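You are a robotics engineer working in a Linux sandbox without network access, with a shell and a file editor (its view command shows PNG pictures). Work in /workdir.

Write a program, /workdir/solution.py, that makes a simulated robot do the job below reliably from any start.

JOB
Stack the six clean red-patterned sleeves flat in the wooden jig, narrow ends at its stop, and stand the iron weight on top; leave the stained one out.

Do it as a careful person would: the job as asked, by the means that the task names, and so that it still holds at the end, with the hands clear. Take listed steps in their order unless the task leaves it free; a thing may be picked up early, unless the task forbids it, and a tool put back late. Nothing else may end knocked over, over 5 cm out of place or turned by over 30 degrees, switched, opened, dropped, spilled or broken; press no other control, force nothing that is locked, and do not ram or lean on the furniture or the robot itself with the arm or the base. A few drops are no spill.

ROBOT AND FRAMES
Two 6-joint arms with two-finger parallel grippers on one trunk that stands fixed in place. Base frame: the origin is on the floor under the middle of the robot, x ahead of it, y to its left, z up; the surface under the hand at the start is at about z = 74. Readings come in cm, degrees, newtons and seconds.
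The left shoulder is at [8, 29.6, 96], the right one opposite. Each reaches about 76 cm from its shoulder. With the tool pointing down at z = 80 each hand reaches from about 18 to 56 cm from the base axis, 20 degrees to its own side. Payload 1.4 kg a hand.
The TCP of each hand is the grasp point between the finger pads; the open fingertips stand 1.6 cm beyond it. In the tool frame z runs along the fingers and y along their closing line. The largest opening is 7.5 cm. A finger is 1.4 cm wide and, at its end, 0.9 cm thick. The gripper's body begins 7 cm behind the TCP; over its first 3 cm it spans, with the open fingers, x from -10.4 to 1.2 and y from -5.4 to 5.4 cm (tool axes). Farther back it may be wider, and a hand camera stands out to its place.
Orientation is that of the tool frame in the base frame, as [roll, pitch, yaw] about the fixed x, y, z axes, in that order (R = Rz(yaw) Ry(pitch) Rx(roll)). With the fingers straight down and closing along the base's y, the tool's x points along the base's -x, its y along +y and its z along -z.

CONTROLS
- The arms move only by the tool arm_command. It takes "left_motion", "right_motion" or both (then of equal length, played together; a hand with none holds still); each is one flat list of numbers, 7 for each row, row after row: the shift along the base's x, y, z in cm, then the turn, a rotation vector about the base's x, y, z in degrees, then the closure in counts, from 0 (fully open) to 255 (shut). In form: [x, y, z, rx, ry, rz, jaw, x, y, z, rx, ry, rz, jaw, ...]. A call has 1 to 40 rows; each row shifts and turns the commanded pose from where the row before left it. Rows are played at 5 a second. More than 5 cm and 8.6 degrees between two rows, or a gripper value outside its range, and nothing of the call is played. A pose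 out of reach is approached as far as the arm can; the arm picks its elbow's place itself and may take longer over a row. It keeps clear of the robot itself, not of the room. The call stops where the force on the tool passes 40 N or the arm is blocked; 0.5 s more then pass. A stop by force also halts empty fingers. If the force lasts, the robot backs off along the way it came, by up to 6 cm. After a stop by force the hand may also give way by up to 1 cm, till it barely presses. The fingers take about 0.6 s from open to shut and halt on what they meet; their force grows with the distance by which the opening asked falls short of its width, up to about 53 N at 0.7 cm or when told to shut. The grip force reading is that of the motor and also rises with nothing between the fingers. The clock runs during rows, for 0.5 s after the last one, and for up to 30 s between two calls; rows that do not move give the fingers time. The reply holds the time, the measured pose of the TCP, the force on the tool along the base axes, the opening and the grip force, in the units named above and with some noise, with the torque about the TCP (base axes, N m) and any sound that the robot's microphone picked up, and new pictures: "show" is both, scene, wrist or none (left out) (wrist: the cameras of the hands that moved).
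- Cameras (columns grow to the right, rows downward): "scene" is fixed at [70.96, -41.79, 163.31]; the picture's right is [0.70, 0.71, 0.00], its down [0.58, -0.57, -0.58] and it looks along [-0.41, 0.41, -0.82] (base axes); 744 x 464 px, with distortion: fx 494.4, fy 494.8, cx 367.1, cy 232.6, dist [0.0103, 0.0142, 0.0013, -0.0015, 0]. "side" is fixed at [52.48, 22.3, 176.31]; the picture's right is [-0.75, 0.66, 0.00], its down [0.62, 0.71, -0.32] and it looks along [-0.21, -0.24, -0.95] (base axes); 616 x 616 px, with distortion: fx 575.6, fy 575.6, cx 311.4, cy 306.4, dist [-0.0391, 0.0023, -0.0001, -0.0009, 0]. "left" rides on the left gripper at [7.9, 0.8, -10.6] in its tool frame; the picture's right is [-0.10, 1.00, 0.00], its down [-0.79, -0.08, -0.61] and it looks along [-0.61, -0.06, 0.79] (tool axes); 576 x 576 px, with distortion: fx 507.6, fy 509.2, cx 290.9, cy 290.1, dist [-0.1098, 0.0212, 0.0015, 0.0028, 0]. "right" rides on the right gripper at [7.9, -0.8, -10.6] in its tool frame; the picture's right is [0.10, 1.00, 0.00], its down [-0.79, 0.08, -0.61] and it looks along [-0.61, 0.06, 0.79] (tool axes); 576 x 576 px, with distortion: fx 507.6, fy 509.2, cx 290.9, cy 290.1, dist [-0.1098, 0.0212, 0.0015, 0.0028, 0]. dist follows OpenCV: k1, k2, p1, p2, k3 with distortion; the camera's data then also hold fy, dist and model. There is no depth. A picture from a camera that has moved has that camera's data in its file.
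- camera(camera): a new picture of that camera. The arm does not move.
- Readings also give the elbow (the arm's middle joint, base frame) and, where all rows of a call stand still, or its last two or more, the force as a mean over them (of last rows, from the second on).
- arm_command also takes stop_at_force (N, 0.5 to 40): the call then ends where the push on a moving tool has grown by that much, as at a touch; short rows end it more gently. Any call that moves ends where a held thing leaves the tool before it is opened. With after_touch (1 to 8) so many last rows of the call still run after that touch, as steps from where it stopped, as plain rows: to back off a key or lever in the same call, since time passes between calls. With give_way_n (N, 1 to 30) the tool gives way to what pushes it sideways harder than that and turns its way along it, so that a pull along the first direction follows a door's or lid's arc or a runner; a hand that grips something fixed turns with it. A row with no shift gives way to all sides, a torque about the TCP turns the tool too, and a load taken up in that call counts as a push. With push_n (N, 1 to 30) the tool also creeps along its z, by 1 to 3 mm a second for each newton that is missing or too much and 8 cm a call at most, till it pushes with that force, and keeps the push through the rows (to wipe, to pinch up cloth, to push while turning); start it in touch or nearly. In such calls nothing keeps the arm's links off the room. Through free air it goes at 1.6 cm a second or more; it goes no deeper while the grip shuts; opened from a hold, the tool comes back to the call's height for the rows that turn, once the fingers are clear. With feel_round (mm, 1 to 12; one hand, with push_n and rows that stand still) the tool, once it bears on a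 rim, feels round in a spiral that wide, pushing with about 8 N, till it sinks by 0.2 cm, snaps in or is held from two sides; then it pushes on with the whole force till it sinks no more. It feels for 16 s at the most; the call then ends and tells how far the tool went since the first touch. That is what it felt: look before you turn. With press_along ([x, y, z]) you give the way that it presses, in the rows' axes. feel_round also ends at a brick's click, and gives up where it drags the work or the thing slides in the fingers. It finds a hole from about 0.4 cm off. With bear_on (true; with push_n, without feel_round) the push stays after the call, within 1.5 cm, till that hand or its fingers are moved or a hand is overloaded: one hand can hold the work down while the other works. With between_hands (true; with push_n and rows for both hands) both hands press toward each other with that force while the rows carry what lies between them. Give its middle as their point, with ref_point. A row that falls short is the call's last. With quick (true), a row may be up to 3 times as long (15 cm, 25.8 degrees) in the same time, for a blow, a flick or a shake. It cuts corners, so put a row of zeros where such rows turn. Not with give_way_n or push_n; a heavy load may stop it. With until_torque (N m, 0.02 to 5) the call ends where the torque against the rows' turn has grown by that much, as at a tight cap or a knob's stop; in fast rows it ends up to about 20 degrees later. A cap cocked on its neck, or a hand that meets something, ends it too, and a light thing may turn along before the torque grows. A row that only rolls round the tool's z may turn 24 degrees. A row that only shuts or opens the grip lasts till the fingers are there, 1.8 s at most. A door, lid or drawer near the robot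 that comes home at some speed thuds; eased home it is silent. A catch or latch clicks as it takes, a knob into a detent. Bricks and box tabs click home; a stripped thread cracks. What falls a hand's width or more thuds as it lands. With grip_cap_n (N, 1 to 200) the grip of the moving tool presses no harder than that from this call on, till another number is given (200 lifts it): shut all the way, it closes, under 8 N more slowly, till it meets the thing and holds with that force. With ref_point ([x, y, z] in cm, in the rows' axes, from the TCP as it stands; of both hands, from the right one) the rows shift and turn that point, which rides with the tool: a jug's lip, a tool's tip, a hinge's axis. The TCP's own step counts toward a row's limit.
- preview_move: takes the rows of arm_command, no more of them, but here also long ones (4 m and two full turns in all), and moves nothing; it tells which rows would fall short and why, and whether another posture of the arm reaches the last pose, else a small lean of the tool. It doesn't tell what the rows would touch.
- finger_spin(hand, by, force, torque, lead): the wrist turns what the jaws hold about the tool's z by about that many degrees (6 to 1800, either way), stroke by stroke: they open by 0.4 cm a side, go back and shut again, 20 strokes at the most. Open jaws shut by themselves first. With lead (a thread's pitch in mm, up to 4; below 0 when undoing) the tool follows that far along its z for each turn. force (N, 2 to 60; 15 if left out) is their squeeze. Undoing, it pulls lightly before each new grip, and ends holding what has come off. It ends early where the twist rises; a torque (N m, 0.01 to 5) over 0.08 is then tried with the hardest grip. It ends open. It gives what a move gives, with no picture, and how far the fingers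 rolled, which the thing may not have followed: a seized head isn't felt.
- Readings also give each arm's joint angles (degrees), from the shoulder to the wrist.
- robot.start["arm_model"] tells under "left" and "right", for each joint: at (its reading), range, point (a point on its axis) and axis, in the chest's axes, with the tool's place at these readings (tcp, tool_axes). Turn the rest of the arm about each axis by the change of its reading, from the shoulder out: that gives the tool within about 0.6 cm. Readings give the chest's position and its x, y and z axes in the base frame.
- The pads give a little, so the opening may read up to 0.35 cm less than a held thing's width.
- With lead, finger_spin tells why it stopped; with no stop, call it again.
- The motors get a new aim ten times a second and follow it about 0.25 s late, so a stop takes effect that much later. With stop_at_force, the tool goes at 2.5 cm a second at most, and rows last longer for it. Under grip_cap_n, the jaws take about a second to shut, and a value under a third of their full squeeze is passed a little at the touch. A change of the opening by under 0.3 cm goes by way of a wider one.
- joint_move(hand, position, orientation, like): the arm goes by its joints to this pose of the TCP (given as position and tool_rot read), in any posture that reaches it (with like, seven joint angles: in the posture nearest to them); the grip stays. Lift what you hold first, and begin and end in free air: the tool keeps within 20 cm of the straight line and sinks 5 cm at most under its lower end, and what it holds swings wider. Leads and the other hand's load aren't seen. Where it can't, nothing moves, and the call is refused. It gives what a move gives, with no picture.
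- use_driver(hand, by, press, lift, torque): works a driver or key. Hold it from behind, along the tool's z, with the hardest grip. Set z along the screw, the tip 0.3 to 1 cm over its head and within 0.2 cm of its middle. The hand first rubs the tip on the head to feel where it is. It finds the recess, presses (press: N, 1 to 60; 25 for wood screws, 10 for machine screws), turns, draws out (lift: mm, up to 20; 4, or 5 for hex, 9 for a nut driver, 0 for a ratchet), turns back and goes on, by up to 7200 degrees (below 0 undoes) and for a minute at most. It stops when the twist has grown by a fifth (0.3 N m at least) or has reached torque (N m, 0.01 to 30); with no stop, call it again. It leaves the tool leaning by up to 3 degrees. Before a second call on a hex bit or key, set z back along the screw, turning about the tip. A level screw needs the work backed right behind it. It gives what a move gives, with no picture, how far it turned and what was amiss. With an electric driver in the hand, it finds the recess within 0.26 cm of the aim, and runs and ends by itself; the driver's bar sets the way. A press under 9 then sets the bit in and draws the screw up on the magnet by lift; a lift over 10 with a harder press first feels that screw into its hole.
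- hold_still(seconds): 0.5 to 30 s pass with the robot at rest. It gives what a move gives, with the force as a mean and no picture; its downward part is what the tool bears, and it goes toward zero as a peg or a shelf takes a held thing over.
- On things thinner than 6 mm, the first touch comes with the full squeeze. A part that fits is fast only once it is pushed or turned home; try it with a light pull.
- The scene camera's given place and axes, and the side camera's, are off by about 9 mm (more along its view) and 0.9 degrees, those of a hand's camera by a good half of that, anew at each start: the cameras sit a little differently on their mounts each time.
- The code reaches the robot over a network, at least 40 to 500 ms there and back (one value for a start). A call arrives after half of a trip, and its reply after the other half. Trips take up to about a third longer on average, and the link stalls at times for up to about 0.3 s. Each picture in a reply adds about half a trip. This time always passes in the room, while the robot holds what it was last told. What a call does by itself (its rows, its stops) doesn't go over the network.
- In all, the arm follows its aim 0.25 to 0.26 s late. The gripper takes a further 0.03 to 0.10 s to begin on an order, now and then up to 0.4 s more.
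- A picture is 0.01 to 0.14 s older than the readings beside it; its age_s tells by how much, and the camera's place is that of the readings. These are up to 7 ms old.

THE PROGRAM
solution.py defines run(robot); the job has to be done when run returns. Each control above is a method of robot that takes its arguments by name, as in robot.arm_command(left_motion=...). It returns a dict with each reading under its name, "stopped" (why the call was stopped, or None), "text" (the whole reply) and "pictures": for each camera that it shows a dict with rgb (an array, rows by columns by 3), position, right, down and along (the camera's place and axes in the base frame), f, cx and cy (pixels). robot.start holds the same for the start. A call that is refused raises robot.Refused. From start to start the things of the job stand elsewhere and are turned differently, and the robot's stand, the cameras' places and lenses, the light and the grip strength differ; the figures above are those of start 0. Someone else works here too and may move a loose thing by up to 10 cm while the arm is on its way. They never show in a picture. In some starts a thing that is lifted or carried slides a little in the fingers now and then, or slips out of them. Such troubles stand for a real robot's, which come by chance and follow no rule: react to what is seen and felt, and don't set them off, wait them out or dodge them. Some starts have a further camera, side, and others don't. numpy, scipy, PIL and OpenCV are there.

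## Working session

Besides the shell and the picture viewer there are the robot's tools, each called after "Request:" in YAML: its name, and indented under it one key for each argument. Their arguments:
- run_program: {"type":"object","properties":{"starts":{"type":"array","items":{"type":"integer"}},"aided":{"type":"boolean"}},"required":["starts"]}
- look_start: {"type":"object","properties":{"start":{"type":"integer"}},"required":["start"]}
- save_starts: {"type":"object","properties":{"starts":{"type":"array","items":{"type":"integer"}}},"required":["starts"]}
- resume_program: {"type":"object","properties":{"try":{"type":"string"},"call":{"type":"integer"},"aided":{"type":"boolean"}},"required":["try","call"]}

Start 0 reads:
t: 0.0
left_position: [31.52, 23.75, 99.5]
left_tool_rot: [179.4, -0.5, 179.8]
left_force: [-0.6, 0.3, 0.7]
left_torque: [0.0, -0.03, -0.03]
left_finger_gap: 7.48
left_grip_force: 0.1
left_joint angles: [12.1, 8.0, 0.0, 92.8, 79.9, 90.5, 11.9]
left_elbow: [11.27, 28.9, 122.03]
right_position: [28.98, -42.16, 96.47]
right_tool_rot: [-179.9, -1.1, 179.5]
right_force: [0.5, 0.7, 0.8]
right_torque: [0.01, 0.0, 0.0]
right_finger_gap: 7.52
right_grip_force: 0.1
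right_joint angles: [-23.8, 7.0, 0.0, 100.8, 73.2, 90.5, -23.3]
right_elbow: [10.89, -32.19, 122.37]
chest position: [0.01, 0.01, 96.0]
chest axes: [[1.0, 0.0004, 0.0], [-0.0004, 1.0, 0.0], [0.0, 0.0, 1.0]]
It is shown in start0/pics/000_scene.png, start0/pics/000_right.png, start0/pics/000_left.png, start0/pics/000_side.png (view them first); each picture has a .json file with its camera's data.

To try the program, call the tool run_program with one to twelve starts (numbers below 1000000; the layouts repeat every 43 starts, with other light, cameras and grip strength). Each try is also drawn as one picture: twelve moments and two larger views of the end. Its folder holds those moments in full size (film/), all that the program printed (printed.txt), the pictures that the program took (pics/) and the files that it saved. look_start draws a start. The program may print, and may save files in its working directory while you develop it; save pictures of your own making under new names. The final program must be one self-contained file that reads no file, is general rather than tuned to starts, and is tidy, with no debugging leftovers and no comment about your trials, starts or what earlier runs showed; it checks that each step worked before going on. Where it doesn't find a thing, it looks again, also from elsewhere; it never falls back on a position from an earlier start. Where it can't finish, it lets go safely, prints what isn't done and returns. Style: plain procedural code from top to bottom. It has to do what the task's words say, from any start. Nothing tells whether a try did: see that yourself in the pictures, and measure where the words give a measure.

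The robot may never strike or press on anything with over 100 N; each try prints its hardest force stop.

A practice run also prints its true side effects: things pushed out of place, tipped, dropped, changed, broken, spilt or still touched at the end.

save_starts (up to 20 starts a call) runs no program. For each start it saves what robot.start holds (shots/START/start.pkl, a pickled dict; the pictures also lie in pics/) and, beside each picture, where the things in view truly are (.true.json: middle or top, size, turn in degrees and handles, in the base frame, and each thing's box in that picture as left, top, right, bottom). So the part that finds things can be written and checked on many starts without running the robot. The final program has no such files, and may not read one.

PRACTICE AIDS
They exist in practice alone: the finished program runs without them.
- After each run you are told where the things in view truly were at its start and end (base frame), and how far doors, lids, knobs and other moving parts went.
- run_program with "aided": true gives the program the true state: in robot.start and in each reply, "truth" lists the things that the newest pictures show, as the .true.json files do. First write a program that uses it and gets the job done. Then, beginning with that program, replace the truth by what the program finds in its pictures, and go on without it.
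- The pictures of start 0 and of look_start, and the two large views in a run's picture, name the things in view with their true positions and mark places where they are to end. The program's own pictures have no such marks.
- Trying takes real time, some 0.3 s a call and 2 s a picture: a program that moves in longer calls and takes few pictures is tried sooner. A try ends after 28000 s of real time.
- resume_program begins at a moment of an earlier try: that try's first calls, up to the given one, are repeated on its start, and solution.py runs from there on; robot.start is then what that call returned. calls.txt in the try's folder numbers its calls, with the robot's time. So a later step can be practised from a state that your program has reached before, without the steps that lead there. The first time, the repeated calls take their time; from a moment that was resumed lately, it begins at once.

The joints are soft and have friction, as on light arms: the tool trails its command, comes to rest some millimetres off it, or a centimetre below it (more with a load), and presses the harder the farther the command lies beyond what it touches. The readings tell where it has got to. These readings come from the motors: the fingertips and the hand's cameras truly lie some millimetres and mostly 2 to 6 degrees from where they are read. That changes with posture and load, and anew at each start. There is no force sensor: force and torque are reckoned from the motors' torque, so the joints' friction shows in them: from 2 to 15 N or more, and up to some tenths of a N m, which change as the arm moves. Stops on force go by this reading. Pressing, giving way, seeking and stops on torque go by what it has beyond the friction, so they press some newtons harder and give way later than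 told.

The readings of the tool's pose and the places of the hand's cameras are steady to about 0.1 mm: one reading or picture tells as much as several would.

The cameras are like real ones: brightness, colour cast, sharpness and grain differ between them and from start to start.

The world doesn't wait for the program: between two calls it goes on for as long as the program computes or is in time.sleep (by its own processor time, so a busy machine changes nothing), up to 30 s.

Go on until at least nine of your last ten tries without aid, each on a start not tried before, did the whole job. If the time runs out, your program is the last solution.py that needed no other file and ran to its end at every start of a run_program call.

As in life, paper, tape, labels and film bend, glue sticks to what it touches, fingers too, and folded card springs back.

```bash
cd /workdir; ls -laR . | head -50; nproc; free -g; cat start0/pics/*.json
```

```text
.:
total 16
drwxr-xr-x  4 agent agent 4096 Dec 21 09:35 .
drwxr-xr-x 22 root  root  4096 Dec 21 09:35 ..
drwxr-xr-x  2 agent agent 4096 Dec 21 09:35 pics
drwxr-xr-x  3 agent agent 4096 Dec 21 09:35 start0

./pics:
total 8
drwxr-xr-x 2 agent agent 4096 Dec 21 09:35 .
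drwxr-xr-x 4 agent agent 4096 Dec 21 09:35 ..

./start0:
total 12
drwxr-xr-x 3 agent agent 4096 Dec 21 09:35 .
drwxr-xr-x 4 agent agent 4096 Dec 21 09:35 ..
drwxr-xr-x 2 agent agent 4096 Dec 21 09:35 pics

./start0/pics:
total 1752
drwxr-xr-x 2 agent agent   4096 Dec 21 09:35 .
drwxr-xr-x 3 agent agent   4096 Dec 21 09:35 ..
-rw-r--r-- 1 agent agent    275 Jan  1  1970 000_left.json
-rw-r--r-- 1 agent agent 377826 Jan  1  1970 000_left.png
-rw-r--r-- 1 agent agent    273 Jan  1  1970 000_right.json
-rw-r--r-- 1 agent agent 386634 Jan  1  1970 000_right.png
-rw-r--r-- 1 agent agent    274 Jan  1  1970 000_scene.json
-rw-r--r-- 1 agent agent 464083 Jan  1  1970 000_scene.png
-rw-r--r-- 1 agent agent    273 Jan  1  1970 000_side.json
-rw-r--r-- 1 agent agent 528622 Jan  1  1970 000_side.png
2
               total        used        free      shared  buff/cache   available
Mem:               3           0           3           0           0           3
Swap:              0           0           0
{"position": [23.67, 24.43, 110.22], "right": [0.1014, 0.9948, 0.0085], "down": [0.7917, -0.0859, 0.6048], "along": [0.6024, -0.0546, -0.7963], "f": 507.6, "cx": 290.9, "cy": 290.1, "fy": 509.2, "dist": [-0.1098, 0.0212, 0.0015, 0.0028, 0], "model": "radial", "age_s": 0.026}{"position": [21.15, -42.81, 107.3], "right": [-0.0899, 0.996, -0.0005], "down": [0.7995, 0.0725, 0.5964], "along": [0.594, 0.0532, -0.8028], "f": 507.6, "cx": 290.9, "cy": 290.1, "fy": 509.2, "dist": [-0.1098, 0.0212, 0.0015, 0.0028, 0], "model": "radial", "age_s": 0.032}{"position": [70.96, -41.79, 163.31], "right": [0.7036, 0.7106, 0.0], "down": [0.5802, -0.5745, -0.5773], "along": [-0.4103, 0.4062, -0.8165], "f": 494.4, "cx": 367.1, "cy": 232.6, "fy": 494.8, "dist": [0.0103, 0.0142, 0.0013, -0.0015, 0], "model":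 "radial", "age_s": 0.022}{"position": [52.48, 22.3, 176.31], "right": [-0.7521, 0.6591, 0.0], "down": [0.6239, 0.712, -0.3221], "along": [-0.2123, -0.2423, -0.9467], "f": 575.6, "cx": 311.4, "cy": 306.4, "fy": 575.6, "dist": [-0.0391, 0.0023, -0.0001, -0.0009, 0], "model": "radial", "age_s": 0.04}
```

View /workdir/start0/pics/000_scene.png

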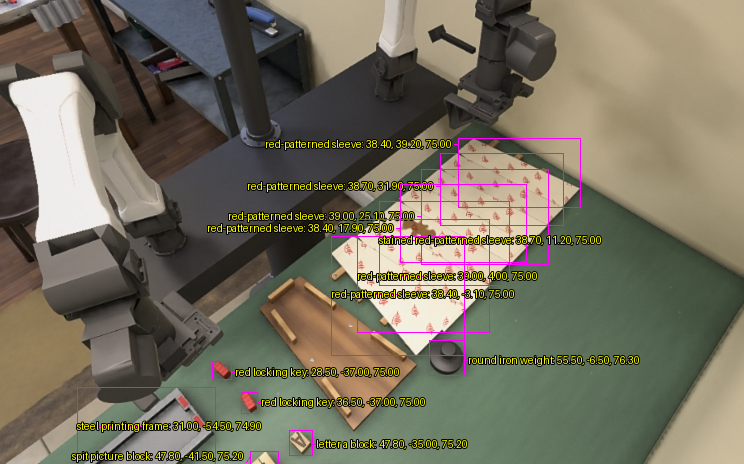

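View /workdir/start0/pics/000_right.png

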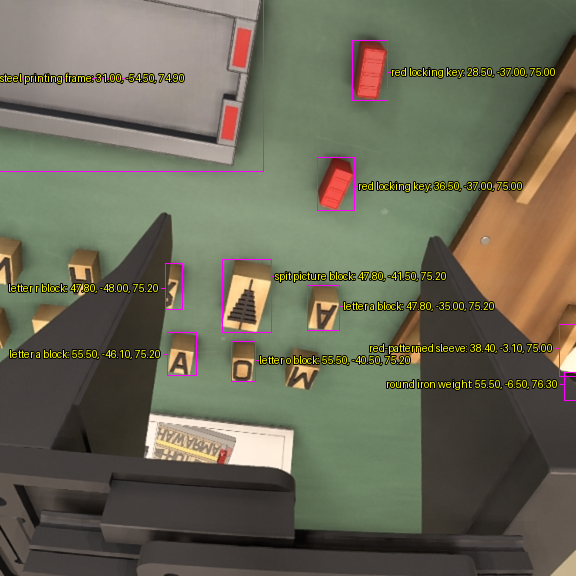

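View /workdir/start0/pics/000_left.png

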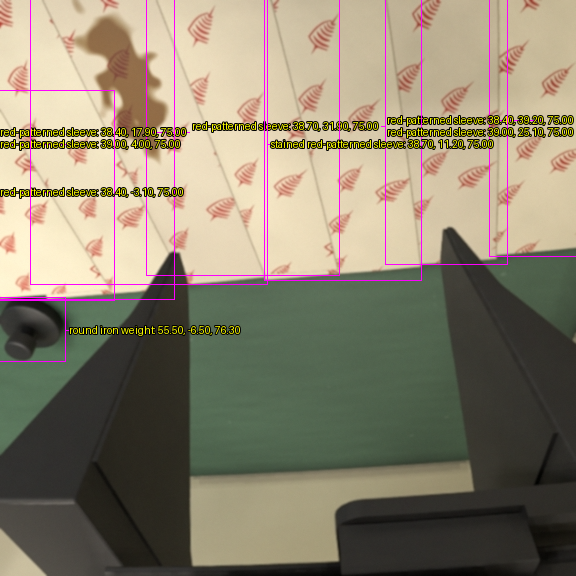

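View /workdir/start0/pics/000_side.png

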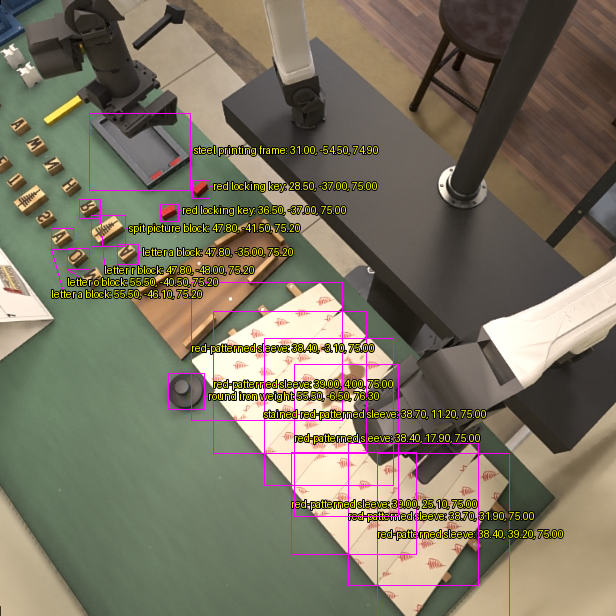

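Request:
save_starts:
  starts: [0,1,2,3,4,5,6,7,8,9,10,11,12,13,14,15,16,17,18,19]

```text
shots/0: start.pkl, pics/000_scene.true.json, pics/000_right.true.json, pics/000_left.true.json, pics/000_side.true.json
shots/1: start.pkl, pics/000_scene.true.json, pics/000_right.true.json, pics/000_left.true.json, pics/000_side.true.json
shots/2: start.pkl, pics/000_scene.true.json, pics/000_right.true.json, pics/000_left.true.json, pics/000_side.true.json
shots/3: start.pkl, pics/000_scene.true.json, pics/000_right.true.json, pics/000_left.true.json, pics/000_side.true.json
shots/4: start.pkl, pics/000_scene.true.json, pics/000_right.true.json, pics/000_left.true.json, pics/000_side.true.json
shots/5: start.pkl, pics/000_scene.true.json, pics/000_right.true.json, pics/000_left.true.json, pics/000_side.true.json
shots/6: start.pkl, pics/000_scene.true.json, pics/000_right.true.json, pics/000_left.true.json, pics/000_side.true.json
shots/7: start.pkl, pics/000_scene.true.json, pics/000_right.true.json, pics/000_left.true.json, pics/000_side.true.json
shots/8: start.pkl, pics/000_scene.true.json, pics/000_right.true.json, pics/000_left.true.json, pics/000_side.true.json
shots/9: start.pkl, pics/000_scene.true.json, pics/000_right.true.json, pics/000_left.true.json, pics/000_side.true.json
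shots/10: start.pkl, pics/000_scene.true.json, pics/000_right.true.json, pics/000_left.true.json, pics/000_side.true.json
shots/11: start.pkl, pics/000_scene.true.json, pics/000_right.true.json, pics/000_left.true.json, pics/000_side.true.json
shots/12: start.pkl, pics/000_scene.true.json, pics/000_right.true.json, pics/000_left.true.json, pics/000_side.true.json
shots/13: start.pkl, pics/000_scene.true.json, pics/000_right.true.json, pics/000_left.true.json, pics/000_side.true.json
shots/14: start.pkl, pics/000_scene.true.json, pics/000_right.true.json, pics/000_left.true.json, pics/000_side.true.json
shots/15: start.pkl, pics/000_scene.true.json, pics/000_right.true.json, pics/000_left.true.json, pics/000_side.true.json
shots/16: start.pkl, pics/000_scene.true.json, pics/000_right.true.json, pics/000_left.true.json, pics/000_side.true.json
shots/17: start.pkl, pics/000_scene.true.json, pics/000_right.true.json, pics/000_left.true.json, pics/000_side.true.json
shots/18: start.pkl, pics/000_scene.true.json, pics/000_right.true.json, pics/000_left.true.json, pics/000_side.true.json
shots/19: start.pkl, pics/000_scene.true.json, pics/000_right.true.json, pics/000_left.true.json, pics/000_side.true.json
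```

```bash
cd /workdir; ls shots/0 shots/0/pics; cat shots/0/pics/000_scene.true.json; echo; python3 -c "
import pickle
s=pickle.load(open('shots/0/start.pkl','rb'))
for k,v in s.items():
    if k=='pictures':
        for c,p in v.items(): print(c,{a:(b if a!='rgb' else b.shape) for a,b in p.items()})
    else: print(k,v)
"; python3 -V; python3 -c "import cv2,scipy,numpy;print(cv2.__version__,scipy.__version__,numpy.__version__)"; pip list 2>/dev/null
```

```text
shots/0:
pics
start.pkl

shots/0/pics:
000_left.json
000_left.png
000_left.true.json
000_right.json
000_right.png
000_right.true.json
000_scene.json
000_scene.png
000_scene.true.json
000_side.json
000_side.png
000_side.true.json
{"time_s": 0.0, "things": [{"name": "red-patterned sleeve", "centre": [38.4, 39.2, 75.0], "corners": [[24.7, 41.8, 75.0], [24.7, 36.2, 75.0], [51.6, 33.3, 75.0], [51.4, 45.3, 75.0]], "top_z": 75.1, "box": [458, 138, 580, 207]}, {"name": "red-patterned sleeve", "centre": [38.7, 31.9, 75.0], "corners": [[25.0, 34.8, 75.0], [25.0, 29.2, 75.0], [51.7, 25.8, 75.0], [51.8, 37.8, 75.1]], "top_z": 75.1, "box": [440, 153, 563, 225]}, {"name": "red-patterned sleeve", "centre": [39.0, 25.1, 75.0], "corners": [[25.3, 27.8, 75.0], [25.3, 22.2, 75.0], [52.1, 19.1, 75.0], [52.1, 31.1, 75.1]], "top_z": 75.1, "box": [421, 169, 548, 264]}, {"name": "red-patterned sleeve", "centre": [38.4, 17.9, 75.0], "corners": [[24.7, 20.8, 75.0], [24.7, 15.2, 75.0], [51.4, 11.8, 75.0], [51.5, 23.8, 75.1]], "top_z": 75.1, "box": [400, 184, 526, 262]}, {"name": "red-patterned sleeve", "centre": [39.0, 4.0, 75.0], "corners": [[25.3, 6.8, 75.0], [25.3, 1.2, 75.0], [52.1, -2.1, 75.0], [52.1, 9.9, 75.1]], "top_z": 75.1, "box": [357, 219, 489, 332]}, {"name": "red-patterned sleeve", "centre": [38.4, -3.1, 75.0], "corners":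 [[24.7, -0.2, 75.0], [24.7, -5.8, 75.0], [51.4, -9.3, 75.0], [51.6, 2.7, 75.1]], "top_z": 75.1, "box": [331, 236, 464, 355]}, {"name": "round iron weight", "centre": [55.5, -6.5, 76.3], "size": [6.2, 6.2, 4.6], "yaw": -180.0, "tilt": 0, "foot_top_z": [74.0, 78.6], "box": [429, 340, 464, 375]}, {"name": "red locking key", "centre": [28.5, -37.0, 75.0], "size": [1.4, 3.0, 2.0], "yaw": -83.0, "tilt": 0, "foot_top_z": [74.0, 76.0], "box": [212, 361, 231, 379]}, {"name": "red locking key", "centre": [36.5, -37.0, 75.0], "size": [1.4, 3.0, 2.0], "yaw": -98.0, "tilt": 0, "foot_top_z": [74.0, 76.0], "box": [241, 392, 257, 413]}, {"name": "steel printing frame", "centre": [31.0, -54.5, 74.9], "size": [20.6, 10.6, 1.8], "yaw": -90.0, "tilt": 0, "foot_top_z": [74.0, 75.8], "box": [77, 387, 215, 470]}, {"name": "spit picture block", "centre": [47.8, -41.5, 75.2], "size": [5.5, 3.0, 2.3], "yaw": -2.0, "tilt": 0, "foot_top_z": [74.0, 76.3], "box": [250, 451, 278, 468]}, {"name": "stained red-patterned sleeve", "centre": [38.7, 11.2, 75.0], "corners": [[25.0, 13.8, 75.0], [25.0, 8.2, 75.0], [51.9, 5.3, 75.0], [51.7, 17.3, 75.1]], "top_z": 75.1, "box": [379, 201, 509, 285]}, {"name": "letter r block", "centre": [47.8, -48.0, 75.2], "size": [1.7, 3.0, 2.3], "yaw": -96.0, "tilt": 0, "foot_top_z": [74.0, 76.3]}, {"name": "letter a block", "centre": [47.8, -35.0, 75.2], "size": [2.0, 3.0, 2.3], "yaw": -87.0, "tilt": 0, "foot_top_z": [74.0, 76.3], "box": [289, 430, 312, 455]}, {"name": "letter o block", "centre": [55.5, -40.5, 75.2], "size": [1.9, 3.0, 2.3], "yaw": -85.0, "tilt": 0, "foot_top_z": [74.0, 76.3]}, {"name": "letter a block", "centre": [55.5, -46.1, 75.2], "size": [2.0, 3.0, 2.3], "yaw": 88.0, "tilt": 0, "foot_top_z": [74.0, 76.3]}]}
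stopped None
text t: 0.0
left_position: [31.52, 23.75, 99.5]
left_tool_rot: [179.4, -0.5, 179.8]
left_force: [-0.6, 0.3, 0.7]
left_torque: [0.0, -0.03, -0.03]
left_finger_gap: 7.48
left_grip_force: 0.1
left_joint angles: [12.1, 8.0, 0.0, 92.8, 79.9, 90.5, 11.9]
left_elbow: [11.27, 28.9, 122.03]
right_position: [28.98, -42.16, 96.47]
right_tool_rot: [-179.9, -1.1, 179.5]
right_force: [0.5, 0.7, 0.8]
right_torque: [0.01, 0.0, 0.0]
right_finger_gap: 7.52
right_grip_force: 0.1
right_joint angles: [-23.8, 7.0, 0.0, 100.8, 73.2, 90.5, -23.3]
right_elbow: [10.89, -32.19, 122.37]
chest position: [0.01, 0.01, 96.0]
chest axes: [[1.0, 0.0004, 0.0], [-0.0004, 1.0, 0.0], [0.0, 0.0, 1.0]]
t 0.0
left_position [31.52, 23.75, 99.5]
left_tool_rot [179.4, -0.5, 179.8]
left_force [-0.6, 0.3, 0.7]
left_torque [0.0, -0.03, -0.03]
left_finger_gap 7.48
left_grip_force 0.1
left_joint angles [12.1, 8.0, 0.0, 92.8, 79.9, 90.5, 11.9]
left_elbow [11.27, 28.9, 122.03]
right_position [28.98, -42.16, 96.47]
right_tool_rot [-179.9, -1.1, 179.5]
right_force [0.5, 0.7, 0.8]
right_torque [0.01, 0.0, 0.0]
right_finger_gap 7.52
right_grip_force 0.1
right_joint angles [-23.8, 7.0, 0.0, 100.8, 73.2, 90.5, -23.3]
right_elbow [10.89, -32.19, 122.37]
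chest position [0.01, 0.01, 96.0]
chest axes [[1.0, 0.0004, 0.0], [-0.0004, 1.0, 0.0], [0.0, 0.0, 1.0]]
scene {'position': array([ 70.96, -41.79, 163.31]), 'right': array([0.7036, 0.7106, 0.    ]), 'down': array([ 0.5802, -0.5745, -0.5773]), 'along': array([-0.4103,  0.4062, -0.8165]), 'f': 494.4, 'cx': 367.1, 'cy': 232.6, 'fy': 494.8, 'dist': array([ 0.0103,  0.0142,  0.0013, -0.0015,  0.    ]), 'model': 'radial', 'age_s': 0.022, 'rgb': (464, 744, 3)}
right {'position': array([ 21.15, -42.81, 107.3 ]), 'right': array([-8.99e-02,  9.96e-01, -5.00e-04]), 'down': array([0.7995, 0.0725, 0.5964]), 'along': array([ 0.594 ,  0.0532, -0.8028]), 'f': 507.6, 'cx': 290.9, 'cy': 290.1, 'fy': 509.2, 'dist': array([-0.1098,  0.0212,  0.0015,  0.0028,  0.    ]), 'model': 'radial', 'age_s': 0.032, 'rgb': (576, 576, 3)}
left {'position': array([ 23.67,  24.43, 110.22]), 'right': array([0.1014, 0.9948, 0.0085]), 'down': array([ 0.7917, -0.0859,  0.6048]), 'along': array([ 0.6024, -0.0546, -0.7963]), 'f': 507.6, 'cx': 290.9, 'cy': 290.1, 'fy': 509.2, 'dist': array([-0.1098,  0.0212,  0.0015,  0.0028,  0.    ]), 'model': 'radial', 'age_s': 0.026, 'rgb': (576, 576, 3)}
side {'position': array([ 52.48,  22.3 , 176.31]), 'right': array([-0.7521,  0.6591,  0.    ]), 'down': array([ 0.6239,  0.712 , -0.3221]), 'along': array([-0.2123, -0.2423, -0.9467]), 'f': 575.6, 'cx': 311.4, 'cy': 306.4, 'fy': 575.6, 'dist': array([-0.0391,  0.0023, -0.0001, -0.0009,  0.    ]), 'model': 'radial', 'age_s': 0.04, 'rgb': (616, 616, 3)}
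arm_model {'left': {'at': [12.11, 7.95, 0.0, 92.77, 79.89, 90.46, 11.85], 'range': [[-148.0, 173.0], [-88.0, 118.0], [0.0, 0.0], [2.0, 175.0], [-88.0, 88.0], [2.0, 178.0], [-118.0, 118.0]], 'point': [[6.0, 30.0, -4.09], [7.96, 29.58, 0.0], [7.96, 29.58, 0.0], [11.53, 28.81, 26.15], [36.16, 23.53, 27.48], [39.94, 22.72, 20.04], [36.05, 23.58, 16.55]], 'axis': [[0.0, 0.0, -1.0], [0.2097, 0.9778, 0.0], [0.0, 0.0, 0.0], [0.2097, 0.9778, 0.0], [0.2097, 0.9778, 0.0], [0.9777, -0.2097, -0.0108], [0.0088, -0.0102, 0.9999]], 'slides': [False, False, False, False, False, False, False], 'tcp': [31.53, 23.74, 3.49], 'tool_axes': [[-1.0, 0.0044, 0.0089], [0.0045, 0.9999, 0.0101], [-0.0088, 0.0102, -0.9999]]}, 'right': {'at': [-23.75, 7.05, 0.0, 100.78, 73.19, 90.54, -23.26], 'range': [[-148.0, 173.0], [-88.0, 118.0], [0.0, 0.0], [2.0, 175.0], [-88.0, 88.0], [2.0, 178.0], [-118.0, 118.0]], 'point': [[6.0, -30.0, -4.09], [7.83, -30.8, 0.0], [7.83, -30.8, 0.0], [10.8, -32.11, 26.2], [33.82, -42.24, 24.41], [37.32, -43.78, 16.95], [33.63, -42.2, 13.49]], 'axis': [[0.0, 0.0, 1.0], [0.4028, 0.9153, 0.0], [0.0, 0.0, 0.0], [0.4028, 0.9153, 0.0], [0.4028, 0.9153, 0.0], [-0.9151, 0.4027, 0.0177], [-0.02, -0.0015, -0.9998]], 'slides': [False, False, False, False, False, False, False], 'tcp': [28.97, -42.18, 0.48], 'tool_axes': [[-0.9998, 0.0085, 0.0199], [0.0085, 1.0, -0.0017], [-0.02, -0.0015, -0.9998]]}}
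Python 3.13.15
4.12.0 1.16.1 2.3.5
```

Request:
save_starts:
  starts: [20,21,22,23,24,25,26,27,28,29]

```text
shots/20: start.pkl, pics/000_scene.true.json, pics/000_right.true.json, pics/000_left.true.json, pics/000_side.true.json
shots/21: start.pkl, pics/000_scene.true.json, pics/000_right.true.json, pics/000_left.true.json, pics/000_side.true.json
shots/22: start.pkl, pics/000_scene.true.json, pics/000_right.true.json, pics/000_left.true.json, pics/000_side.true.json
shots/23: start.pkl, pics/000_scene.true.json, pics/000_right.true.json, pics/000_left.true.json, pics/000_side.true.json
shots/24: start.pkl, pics/000_scene.true.json, pics/000_right.true.json, pics/000_left.true.json, pics/000_side.true.json
shots/25: start.pkl, pics/000_scene.true.json, pics/000_right.true.json, pics/000_left.true.json, pics/000_side.true.json
shots/26: start.pkl, pics/000_scene.true.json, pics/000_right.true.json, pics/000_left.true.json, pics/000_side.true.json
shots/27: start.pkl, pics/000_scene.true.json, pics/000_right.true.json, pics/000_left.true.json, pics/000_side.true.json
shots/28: start.pkl, pics/000_scene.true.json, pics/000_right.true.json, pics/000_left.true.json, pics/000_side.true.json
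shots/29: start.pkl, pics/000_scene.true.json, pics/000_right.true.json, pics/000_left.true.json, pics/000_side.true.json
```

```bash
cd /workdir; mkdir -p dev; cat > dev/mont.py <<'E'
import sys,cv2,numpy as np,os
def montage(ims,cols,w=None):
    if w: ims=[cv2.resize(i,(w,int(i.shape[0]*w/i.shape[1])),interpolation=cv2.INTER_AREA if w<i.shape[1] else cv2.INTER_CUBIC) for i in ims]
    H=max(i.shape[0] for i in ims);W=max(i.shape[1] for i in ims)
    rows=(len(ims)+cols-1)//cols
    M=np.zeros((rows*H,cols*W,3),np.uint8)
    for k,i in enumerate(ims): M[k//cols*H:k//cols*H+i.shape[0],k%cols*W:k%cols*W+i.shape[1]]=i
    return M
if __name__=='__main__':
    out=sys.argv[1];cols=int(sys.argv[2]);w=int(sys.argv[3])
    ims=[]
    for f in sys.argv[4:]:
        i=cv2.imread(f)
        if i is None: continue
        cv2.putText(i,f[-34:],(4,16),0,0.55,(0,0,0),3);cv2.putText(i,f[-34:],(4,16),0,0.55,(0,255,255),1)
        ims.append(i)
    cv2.imwrite(out,montage(ims,cols,w))
E
python3 dev/mont.py dev/m1.png 3 620 shots/{0,1,2,3,4,5,6,7,8,9,10,11}/pics/000_scene.png
python3 - <<'E'
import json,glob,pickle,numpy as np
for s in range(20):
    th={}
    st=pickle.load(open(f'shots/{s}/start.pkl','rb'))
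    for f in glob.glob(f'shots/{s}/pics/*.true.json'):
        for t in json.load(open(f))['things']:
            th[(t['name'],tuple(t['centre']))]=t
    sl=sorted([t for t in th.values() if 'sleeve' in t['name']],key=lambda t:t['centre'][1])
    print(s,list(st['pictures']),st['left_position'],st['right_position'],st['chest position'],np.round(st['pictures']['scene']['position']))
    for t in sl:
        c=np.array(t['corners']); n=(c[0]+c[1])/2; w=(c[2]+c[3])/2; d=w-n
        print('   ',t['name'][:7],t['centre'],round(np.degrees(np.arctan2(d[1],d[0])),1),round(np.linalg.norm(d),1),round(np.linalg.norm(c[0]-c[1]),1),round(np.linalg.norm(c[2]-c[3]),1)) if s<4 or t is sl[0] or t is sl[-1] or 'stain' in t['name'] else 0
    print('   ',[(t['centre'],t['size']) for t in th.values() if 'weight' in t['name']], set(t['name'] for t in th.values() if 'block' not in t['name'] and 'sleeve' not in t['name']))
E
```

```text
0 ['scene', 'right', 'left', 'side'] [31.52, 23.75, 99.5] [28.98, -42.16, 96.47] [0.01, 0.01, 96.0] [ 71. -42. 163.]
    red-pat [38.4, -3.1, 75.0] -0.6 26.8 5.6 12.0
    red-pat [39.0, 4.0, 75.0] -0.2 26.8 5.6 12.0
    stained [38.7, 11.2, 75.0] 0.6 26.8 5.6 12.0
    red-pat [38.4, 17.9, 75.0] -0.4 26.8 5.6 12.0
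    red-pat [39.0, 25.1, 75.0] 0.2 26.8 5.6 12.0
    red-pat [38.7, 31.9, 75.0] -0.4 26.8 5.6 12.0
    red-pat [38.4, 39.2, 75.0] 0.6 26.8 5.6 12.0
    [([55.5, -6.5, 76.3], [6.2, 6.2, 4.6])] {'steel printing frame', 'round iron weight', 'red locking key'}
1 ['scene', 'right', 'left', 'side'] [29.77, 15.39, 96.56] [28.17, -43.36, 96.4] [-0.01, 0.0, 96.0] [ 70. -57. 158.]
    red-pat [43.4, -3.2, 75.0] -0.6 26.8 5.6 12.0
    red-pat [44.0, 3.9, 75.0] -0.2 26.8 5.6 12.0
    stained [43.7, 11.1, 75.0] 0.6 26.8 5.6 12.0
    red-pat [43.4, 17.9, 75.0] -0.4 26.8 5.6 12.0
    red-pat [44.0, 25.1, 75.0] 0.2 26.8 5.6 12.0
    red-pat [43.7, 31.9, 75.0] -0.6 26.8 5.6 12.0
    red-pat [43.4, 39.2, 75.0] 0.6 26.8 5.6 12.0
    [([63.7, -15.8, 76.3], [6.2, 6.2, 4.6])] {'steel printing frame', 'round iron weight', 'red locking key'}
2 ['scene', 'right', 'left', 'side'] [30.29, 14.36, 96.59] [26.15, -46.46, 98.39] [-0.0, 0.02, 95.99] [  63. -115.  154.]
    red-pat [33.4, -8.2, 75.0] -0.6 26.8 5.6 12.0
    red-pat [34.0, -1.1, 75.0] -0.2 26.8 5.6 12.0
    stained [33.7, 6.1, 75.0] 0.6 26.8 5.6 12.0
    red-pat [33.4, 12.9, 75.0] -0.4 26.8 5.6 12.0
    red-pat [34.0, 20.1, 75.0] 0.2 26.8 5.6 12.0
    red-pat [33.7, 26.9, 75.0] -0.6 26.8 5.6 12.0
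    red-pat [33.4, 34.2, 75.0] 0.6 26.8 5.6 12.0
    [([64.8, -29.9, 76.3], [6.2, 6.2, 4.6])] {'steel printing frame', 'round iron weight', 'red locking key'}
3 ['scene', 'right', 'left', 'side'] [32.28, 30.88, 96.52] [30.63, -37.7, 96.52] [-0.01, 0.0, 96.01] [ 62. -48. 159.]
    red-pat [33.4, 1.8, 75.0] -0.6 26.8 5.6 12.0
    red-pat [34.0, 8.9, 75.0] -0.2 26.8 5.6 12.0
    stained [33.7, 16.1, 75.0] 0.6 26.8 5.6 12.0
    red-pat [33.4, 22.9, 75.0] -0.4 26.8 5.6 12.0
    red-pat [34.0, 30.1, 75.0] 0.2 26.8 5.6 12.0
    red-pat [33.7, 36.9, 75.0] -0.6 26.8 5.6 12.0
    red-pat [33.4, 44.2, 75.0] 0.6 26.8 5.6 12.0
    [([51.8, 5.4, 76.3], [6.2, 6.2, 4.6])] {'steel printing frame', 'round iron weight', 'red locking key'}
4 ['scene', 'right', 'left', 'side'] [31.78, 29.16, 96.6] [30.85, -37.16, 96.23] [0.01, -0.0, 96.0] [ 69. -38. 166.]
    red-pat [38.4, 6.8, 75.0] -0.6 26.8 5.6 12.0
    stained [38.7, 21.1, 75.0] 0.6 26.8 5.6 12.0
    red-pat [38.4, 49.2, 75.0] 0.6 26.8 5.6 12.0
    [([58.3, 2.4, 76.3], [6.2, 6.2, 4.6])] {'steel printing frame', 'round iron weight', 'red locking key'}
5 ['scene', 'right', 'left', 'side'] [34.85, 18.5, 96.64] [27.01, -45.36, 96.4] [-0.01, -0.0, 95.99] [  64. -107.  165.]
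    red-pat [43.4, -8.2, 75.0] -0.6 26.8 5.6 12.0
    stained [43.7, 6.1, 75.0] 0.6 26.8 5.6 12.0
    red-pat [43.4, 34.2, 75.0] 0.6 26.8 5.6 12.0
    [([73.0, -17.4, 76.3], [6.2, 6.2, 4.6])] {'steel printing frame', 'round iron weight', 'red locking key'}
6 ['scene', 'right', 'left', 'side'] [32.27, 22.76, 99.5] [28.13, -43.37, 96.37] [0.01, -0.01, 96.0] [ 64. -60. 157.]
    red-pat [38.4, -3.2, 75.0] -0.6 26.8 5.6 12.0
    stained [38.7, 11.1, 75.0] 0.6 26.8 5.6 12.0
    red-pat [38.4, 39.2, 75.0] 0.6 26.8 5.6 12.0
    [([63.2, -19.2, 76.3], [6.2, 6.2, 4.6])] {'steel printing frame', 'round iron weight', 'red locking key'}
7 ['scene', 'right', 'left', 'side'] [32.32, 22.92, 96.54] [28.39, -43.21, 96.38] [-0.01, -0.01, 96.0] [ 60. -61. 157.]
    red-pat [43.4, -3.1, 75.0] -0.6 26.8 5.6 12.0
    stained [43.7, 11.2, 75.0] 0.6 26.8 5.6 12.0
    red-pat [43.4, 39.2, 75.0] 0.6 26.8 5.6 12.0
    [([63.5, -12.7, 76.3], [6.2, 6.2, 4.6])] {'steel printing frame', 'round iron weight', 'red locking key'}
8 ['scene', 'right', 'left', 'side'] [35.26, 26.68, 96.56] [28.62, -43.02, 96.36] [-0.01, -0.02, 96.0] [ 57. -76. 139.]
    red-pat [33.4, -3.2, 75.0] -0.6 26.8 5.6 12.0
    stained [33.7, 11.1, 75.0] 0.6 26.8 5.6 12.0
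    red-pat [33.4, 39.2, 75.0] 0.6 26.8 5.6 12.0
    [([63.4, -16.2, 76.3], [6.2, 6.2, 4.6])] {'steel printing frame', 'round iron weight', 'red locking key'}
9 ['scene', 'right', 'left', 'side'] [35.08, 23.42, 96.63] [28.87, -41.79, 98.41] [-0.0, 0.0, 96.01] [ 78. -51. 159.]
    red-pat [43.4, 1.8, 75.0] -0.6 26.8 5.6 12.0
    stained [43.7, 16.1, 75.0] 0.6 26.8 5.6 12.0
    red-pat [43.4, 44.2, 75.0] 0.6 26.8 5.6 12.0
    [([70.0, -17.4, 76.3], [6.2, 6.2, 4.6])] {'steel printing frame', 'round iron weight', 'yellow spacing bar', 'red locking key'}
10 ['scene', 'right', 'left', 'side'] [30.37, 13.94, 96.59] [26.56, -45.37, 96.47] [-0.0, 0.01, 96.0] [ 68. -56. 161.]
    red-pat [43.4, -8.1, 75.0] -0.6 26.8 5.6 12.0
    stained [43.7, 6.2, 75.0] 0.6 26.8 5.6 12.0
    red-pat [43.4, 34.2, 75.0] 0.6 26.8 5.6 12.0
    [([63.2, -21.0, 76.3], [6.2, 6.2, 4.6])] {'steel printing frame', 'round iron weight', 'yellow spacing bar', 'red locking key'}
11 ['scene', 'right', 'left', 'side'] [35.51, 22.94, 96.64] [28.67, -42.68, 96.31] [0.0, -0.01, 96.01] [ 61. -74. 143.]
    red-pat [43.4, -3.1, 75.0] -0.6 26.8 5.6 12.0
    stained [43.7, 11.2, 75.0] 0.6 26.8 5.6 12.0
    red-pat [43.4, 39.2, 75.0] 0.6 26.8 5.6 12.0
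    [([70.1, -8.1, 76.3], [6.2, 6.2, 4.6])] {'steel printing frame', 'round iron weight', 'red locking key'}
12 ['scene', 'right', 'left', 'side'] [34.58, 19.42, 96.59] [27.38, -44.86, 98.97] [-0.01, 0.01, 96.01] [ 64. -57. 159.]
    red-pat [33.4, -8.2, 75.0] -0.6 26.8 5.6 12.0
    stained [33.7, 6.1, 75.0] 0.6 26.8 5.6 12.0
    red-pat [33.4, 34.2, 75.0] 0.6 26.8 5.6 12.0
    [([59.0, -15.3, 76.3], [6.2, 6.2, 4.6])] {'steel printing frame', 'round iron weight', 'red locking key'}
13 ['scene', 'right', 'left', 'side'] [25.91, 29.96, 96.49] [30.85, -37.52, 96.44] [-0.02, -0.0, 95.99] [ 78. -94. 162.]
    red-pat [43.4, 6.9, 75.0] -0.6 26.8 5.6 12.0
    stained [43.7, 21.2, 75.0] 0.6 26.8 5.6 12.0
    red-pat [43.4, 49.2, 75.0] 0.6 26.9 5.6 12.0
    [([64.6, 9.7, 76.3], [6.2, 6.2, 4.6])] {'steel printing frame', 'round iron weight', 'yellow spacing bar', 'red locking key'}
14 ['scene', 'right', 'left', 'side'] [29.05, 26.56, 98.87] [29.7, -40.09, 96.43] [0.0, 0.0, 96.01] [ 70. -84. 180.]
    red-pat [38.4, 1.9, 75.0] -0.6 26.8 5.6 12.0
    stained [38.7, 16.2, 75.0] 0.6 26.8 5.6 12.0
    red-pat [38.4, 44.2, 75.0] 0.6 26.9 5.6 12.0
    [([66.6, -4.7, 76.3], [6.2, 6.2, 4.6])] {'steel printing frame', 'round iron weight', 'red locking key'}
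15 ['scene', 'right', 'left', 'side'] [29.73, 26.21, 103.16] [30.93, -37.19, 96.14] [-0.01, 0.01, 95.99] [ 65. -45. 161.]
    red-pat [33.4, 6.8, 75.0] -0.6 26.8 5.6 12.0
    stained [33.7, 21.1, 75.0] 0.6 26.8 5.6 12.0
    red-pat [33.4, 49.2, 75.0] 0.6 26.8 5.6 12.0
    [([55.2, -6.8, 76.3], [6.2, 6.2, 4.6])] {'steel printing frame', 'round iron weight', 'red locking key'}
16 ['scene', 'right', 'left', 'side'] [31.7, 23.96, 96.54] [28.65, -42.78, 96.46] [-0.01, 0.0, 96.0] [ 62. -52. 160.]
    red-pat [33.4, -3.2, 75.0] -0.6 26.8 5.6 12.0
    stained [33.7, 11.1, 75.0] 0.6 26.8 5.6 12.0
    red-pat [33.4, 39.2, 75.0] 0.6 26.8 5.6 12.0
    [([55.2, -15.7, 76.3], [6.2, 6.2, 4.6])] {'steel printing frame', 'round iron weight', 'red locking key'}
17 ['scene', 'right', 'left', 'side'] [29.95, 15.03, 102.81] [27.27, -45.19, 101.61] [-0.0, 0.01, 96.0] [ 75. -54. 159.]
    red-pat [43.4, -8.1, 75.0] -0.6 26.8 5.6 12.0
    stained [43.7, 6.2, 75.0] 0.6 26.8 5.6 12.0
    red-pat [43.4, 34.2, 75.0] 0.6 26.8 5.6 12.0
    [([63.5, -16.0, 76.3], [6.2, 6.2, 4.6])] {'steel printing frame', 'round iron weight', 'red locking key'}
18 ['scene', 'right', 'left', 'side'] [29.41, 16.05, 101.1] [26.75, -45.25, 96.43] [-0.0, -0.01, 95.99] [ 80. -62. 153.]
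    red-pat [43.4, -8.2, 75.0] -0.6 26.8 5.6 12.0
    stained [43.7, 6.1, 75.0] 0.6 26.8 5.6 12.0
    red-pat [43.4, 34.2, 75.0] 0.6 26.8 5.6 12.0
    [([69.2, -18.0, 76.3], [6.2, 6.2, 4.6])] {'steel printing frame', 'round iron weight', 'red locking key'}
19 ['scene', 'right', 'left', 'side'] [25.15, 10.21, 101.63] [27.29, -44.89, 96.31] [-0.0, -0.01, 96.01] [ 68. -55. 161.]
    red-pat [38.4, -8.2, 75.0] -0.6 26.8 5.6 12.0
    stained [38.7, 6.1, 75.0] 0.6 26.8 5.6 12.0
    red-pat [38.4, 34.2, 75.0] 0.6 26.8 5.6 12.0
    [([65.2, -14.1, 76.3], [6.2, 6.2, 4.6])] {'steel printing frame', 'round iron weight', 'red locking key'}
```

View /workdir/dev/m1.png

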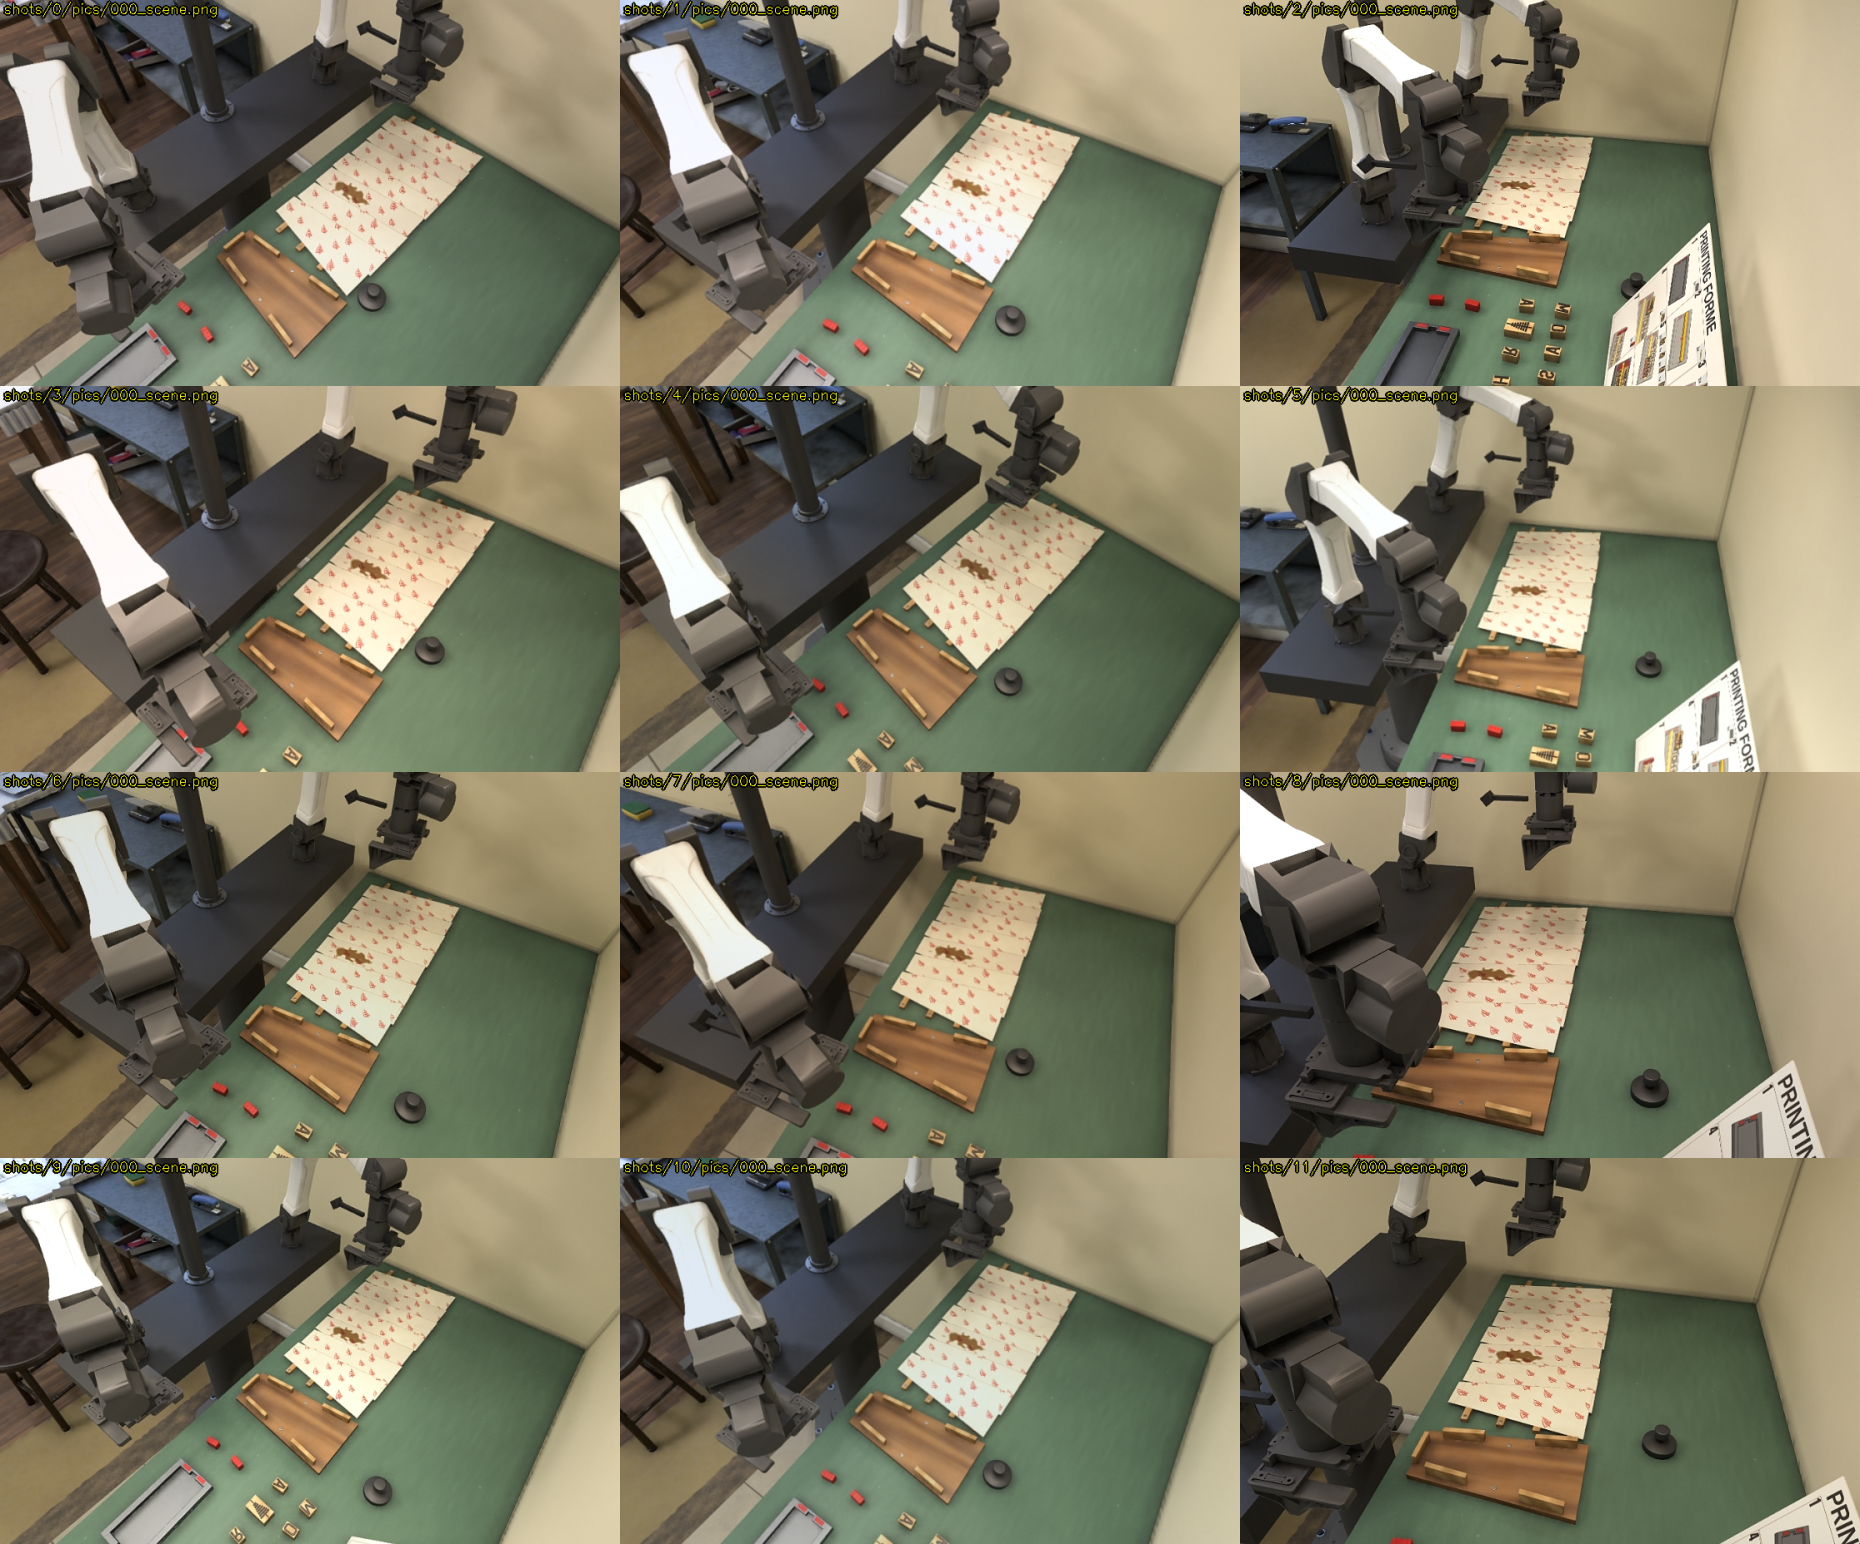

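```bash
cd /workdir; python3 dev/mont.py dev/m1.png 4 460 shots/{0,1,2,3,4,5,6,7,8,9,10,11}/pics/000_left.png
python3 - <<'E'
import cv2
a=cv2.imread('shots/11/pics/000_scene.png')[120:464,170:560]
cv2.imwrite('dev/a.png',cv2.resize(a,None,fx=3.6,fy=3.6,interpolation=cv2.INTER_CUBIC))
E
```

```text
(no output)
```

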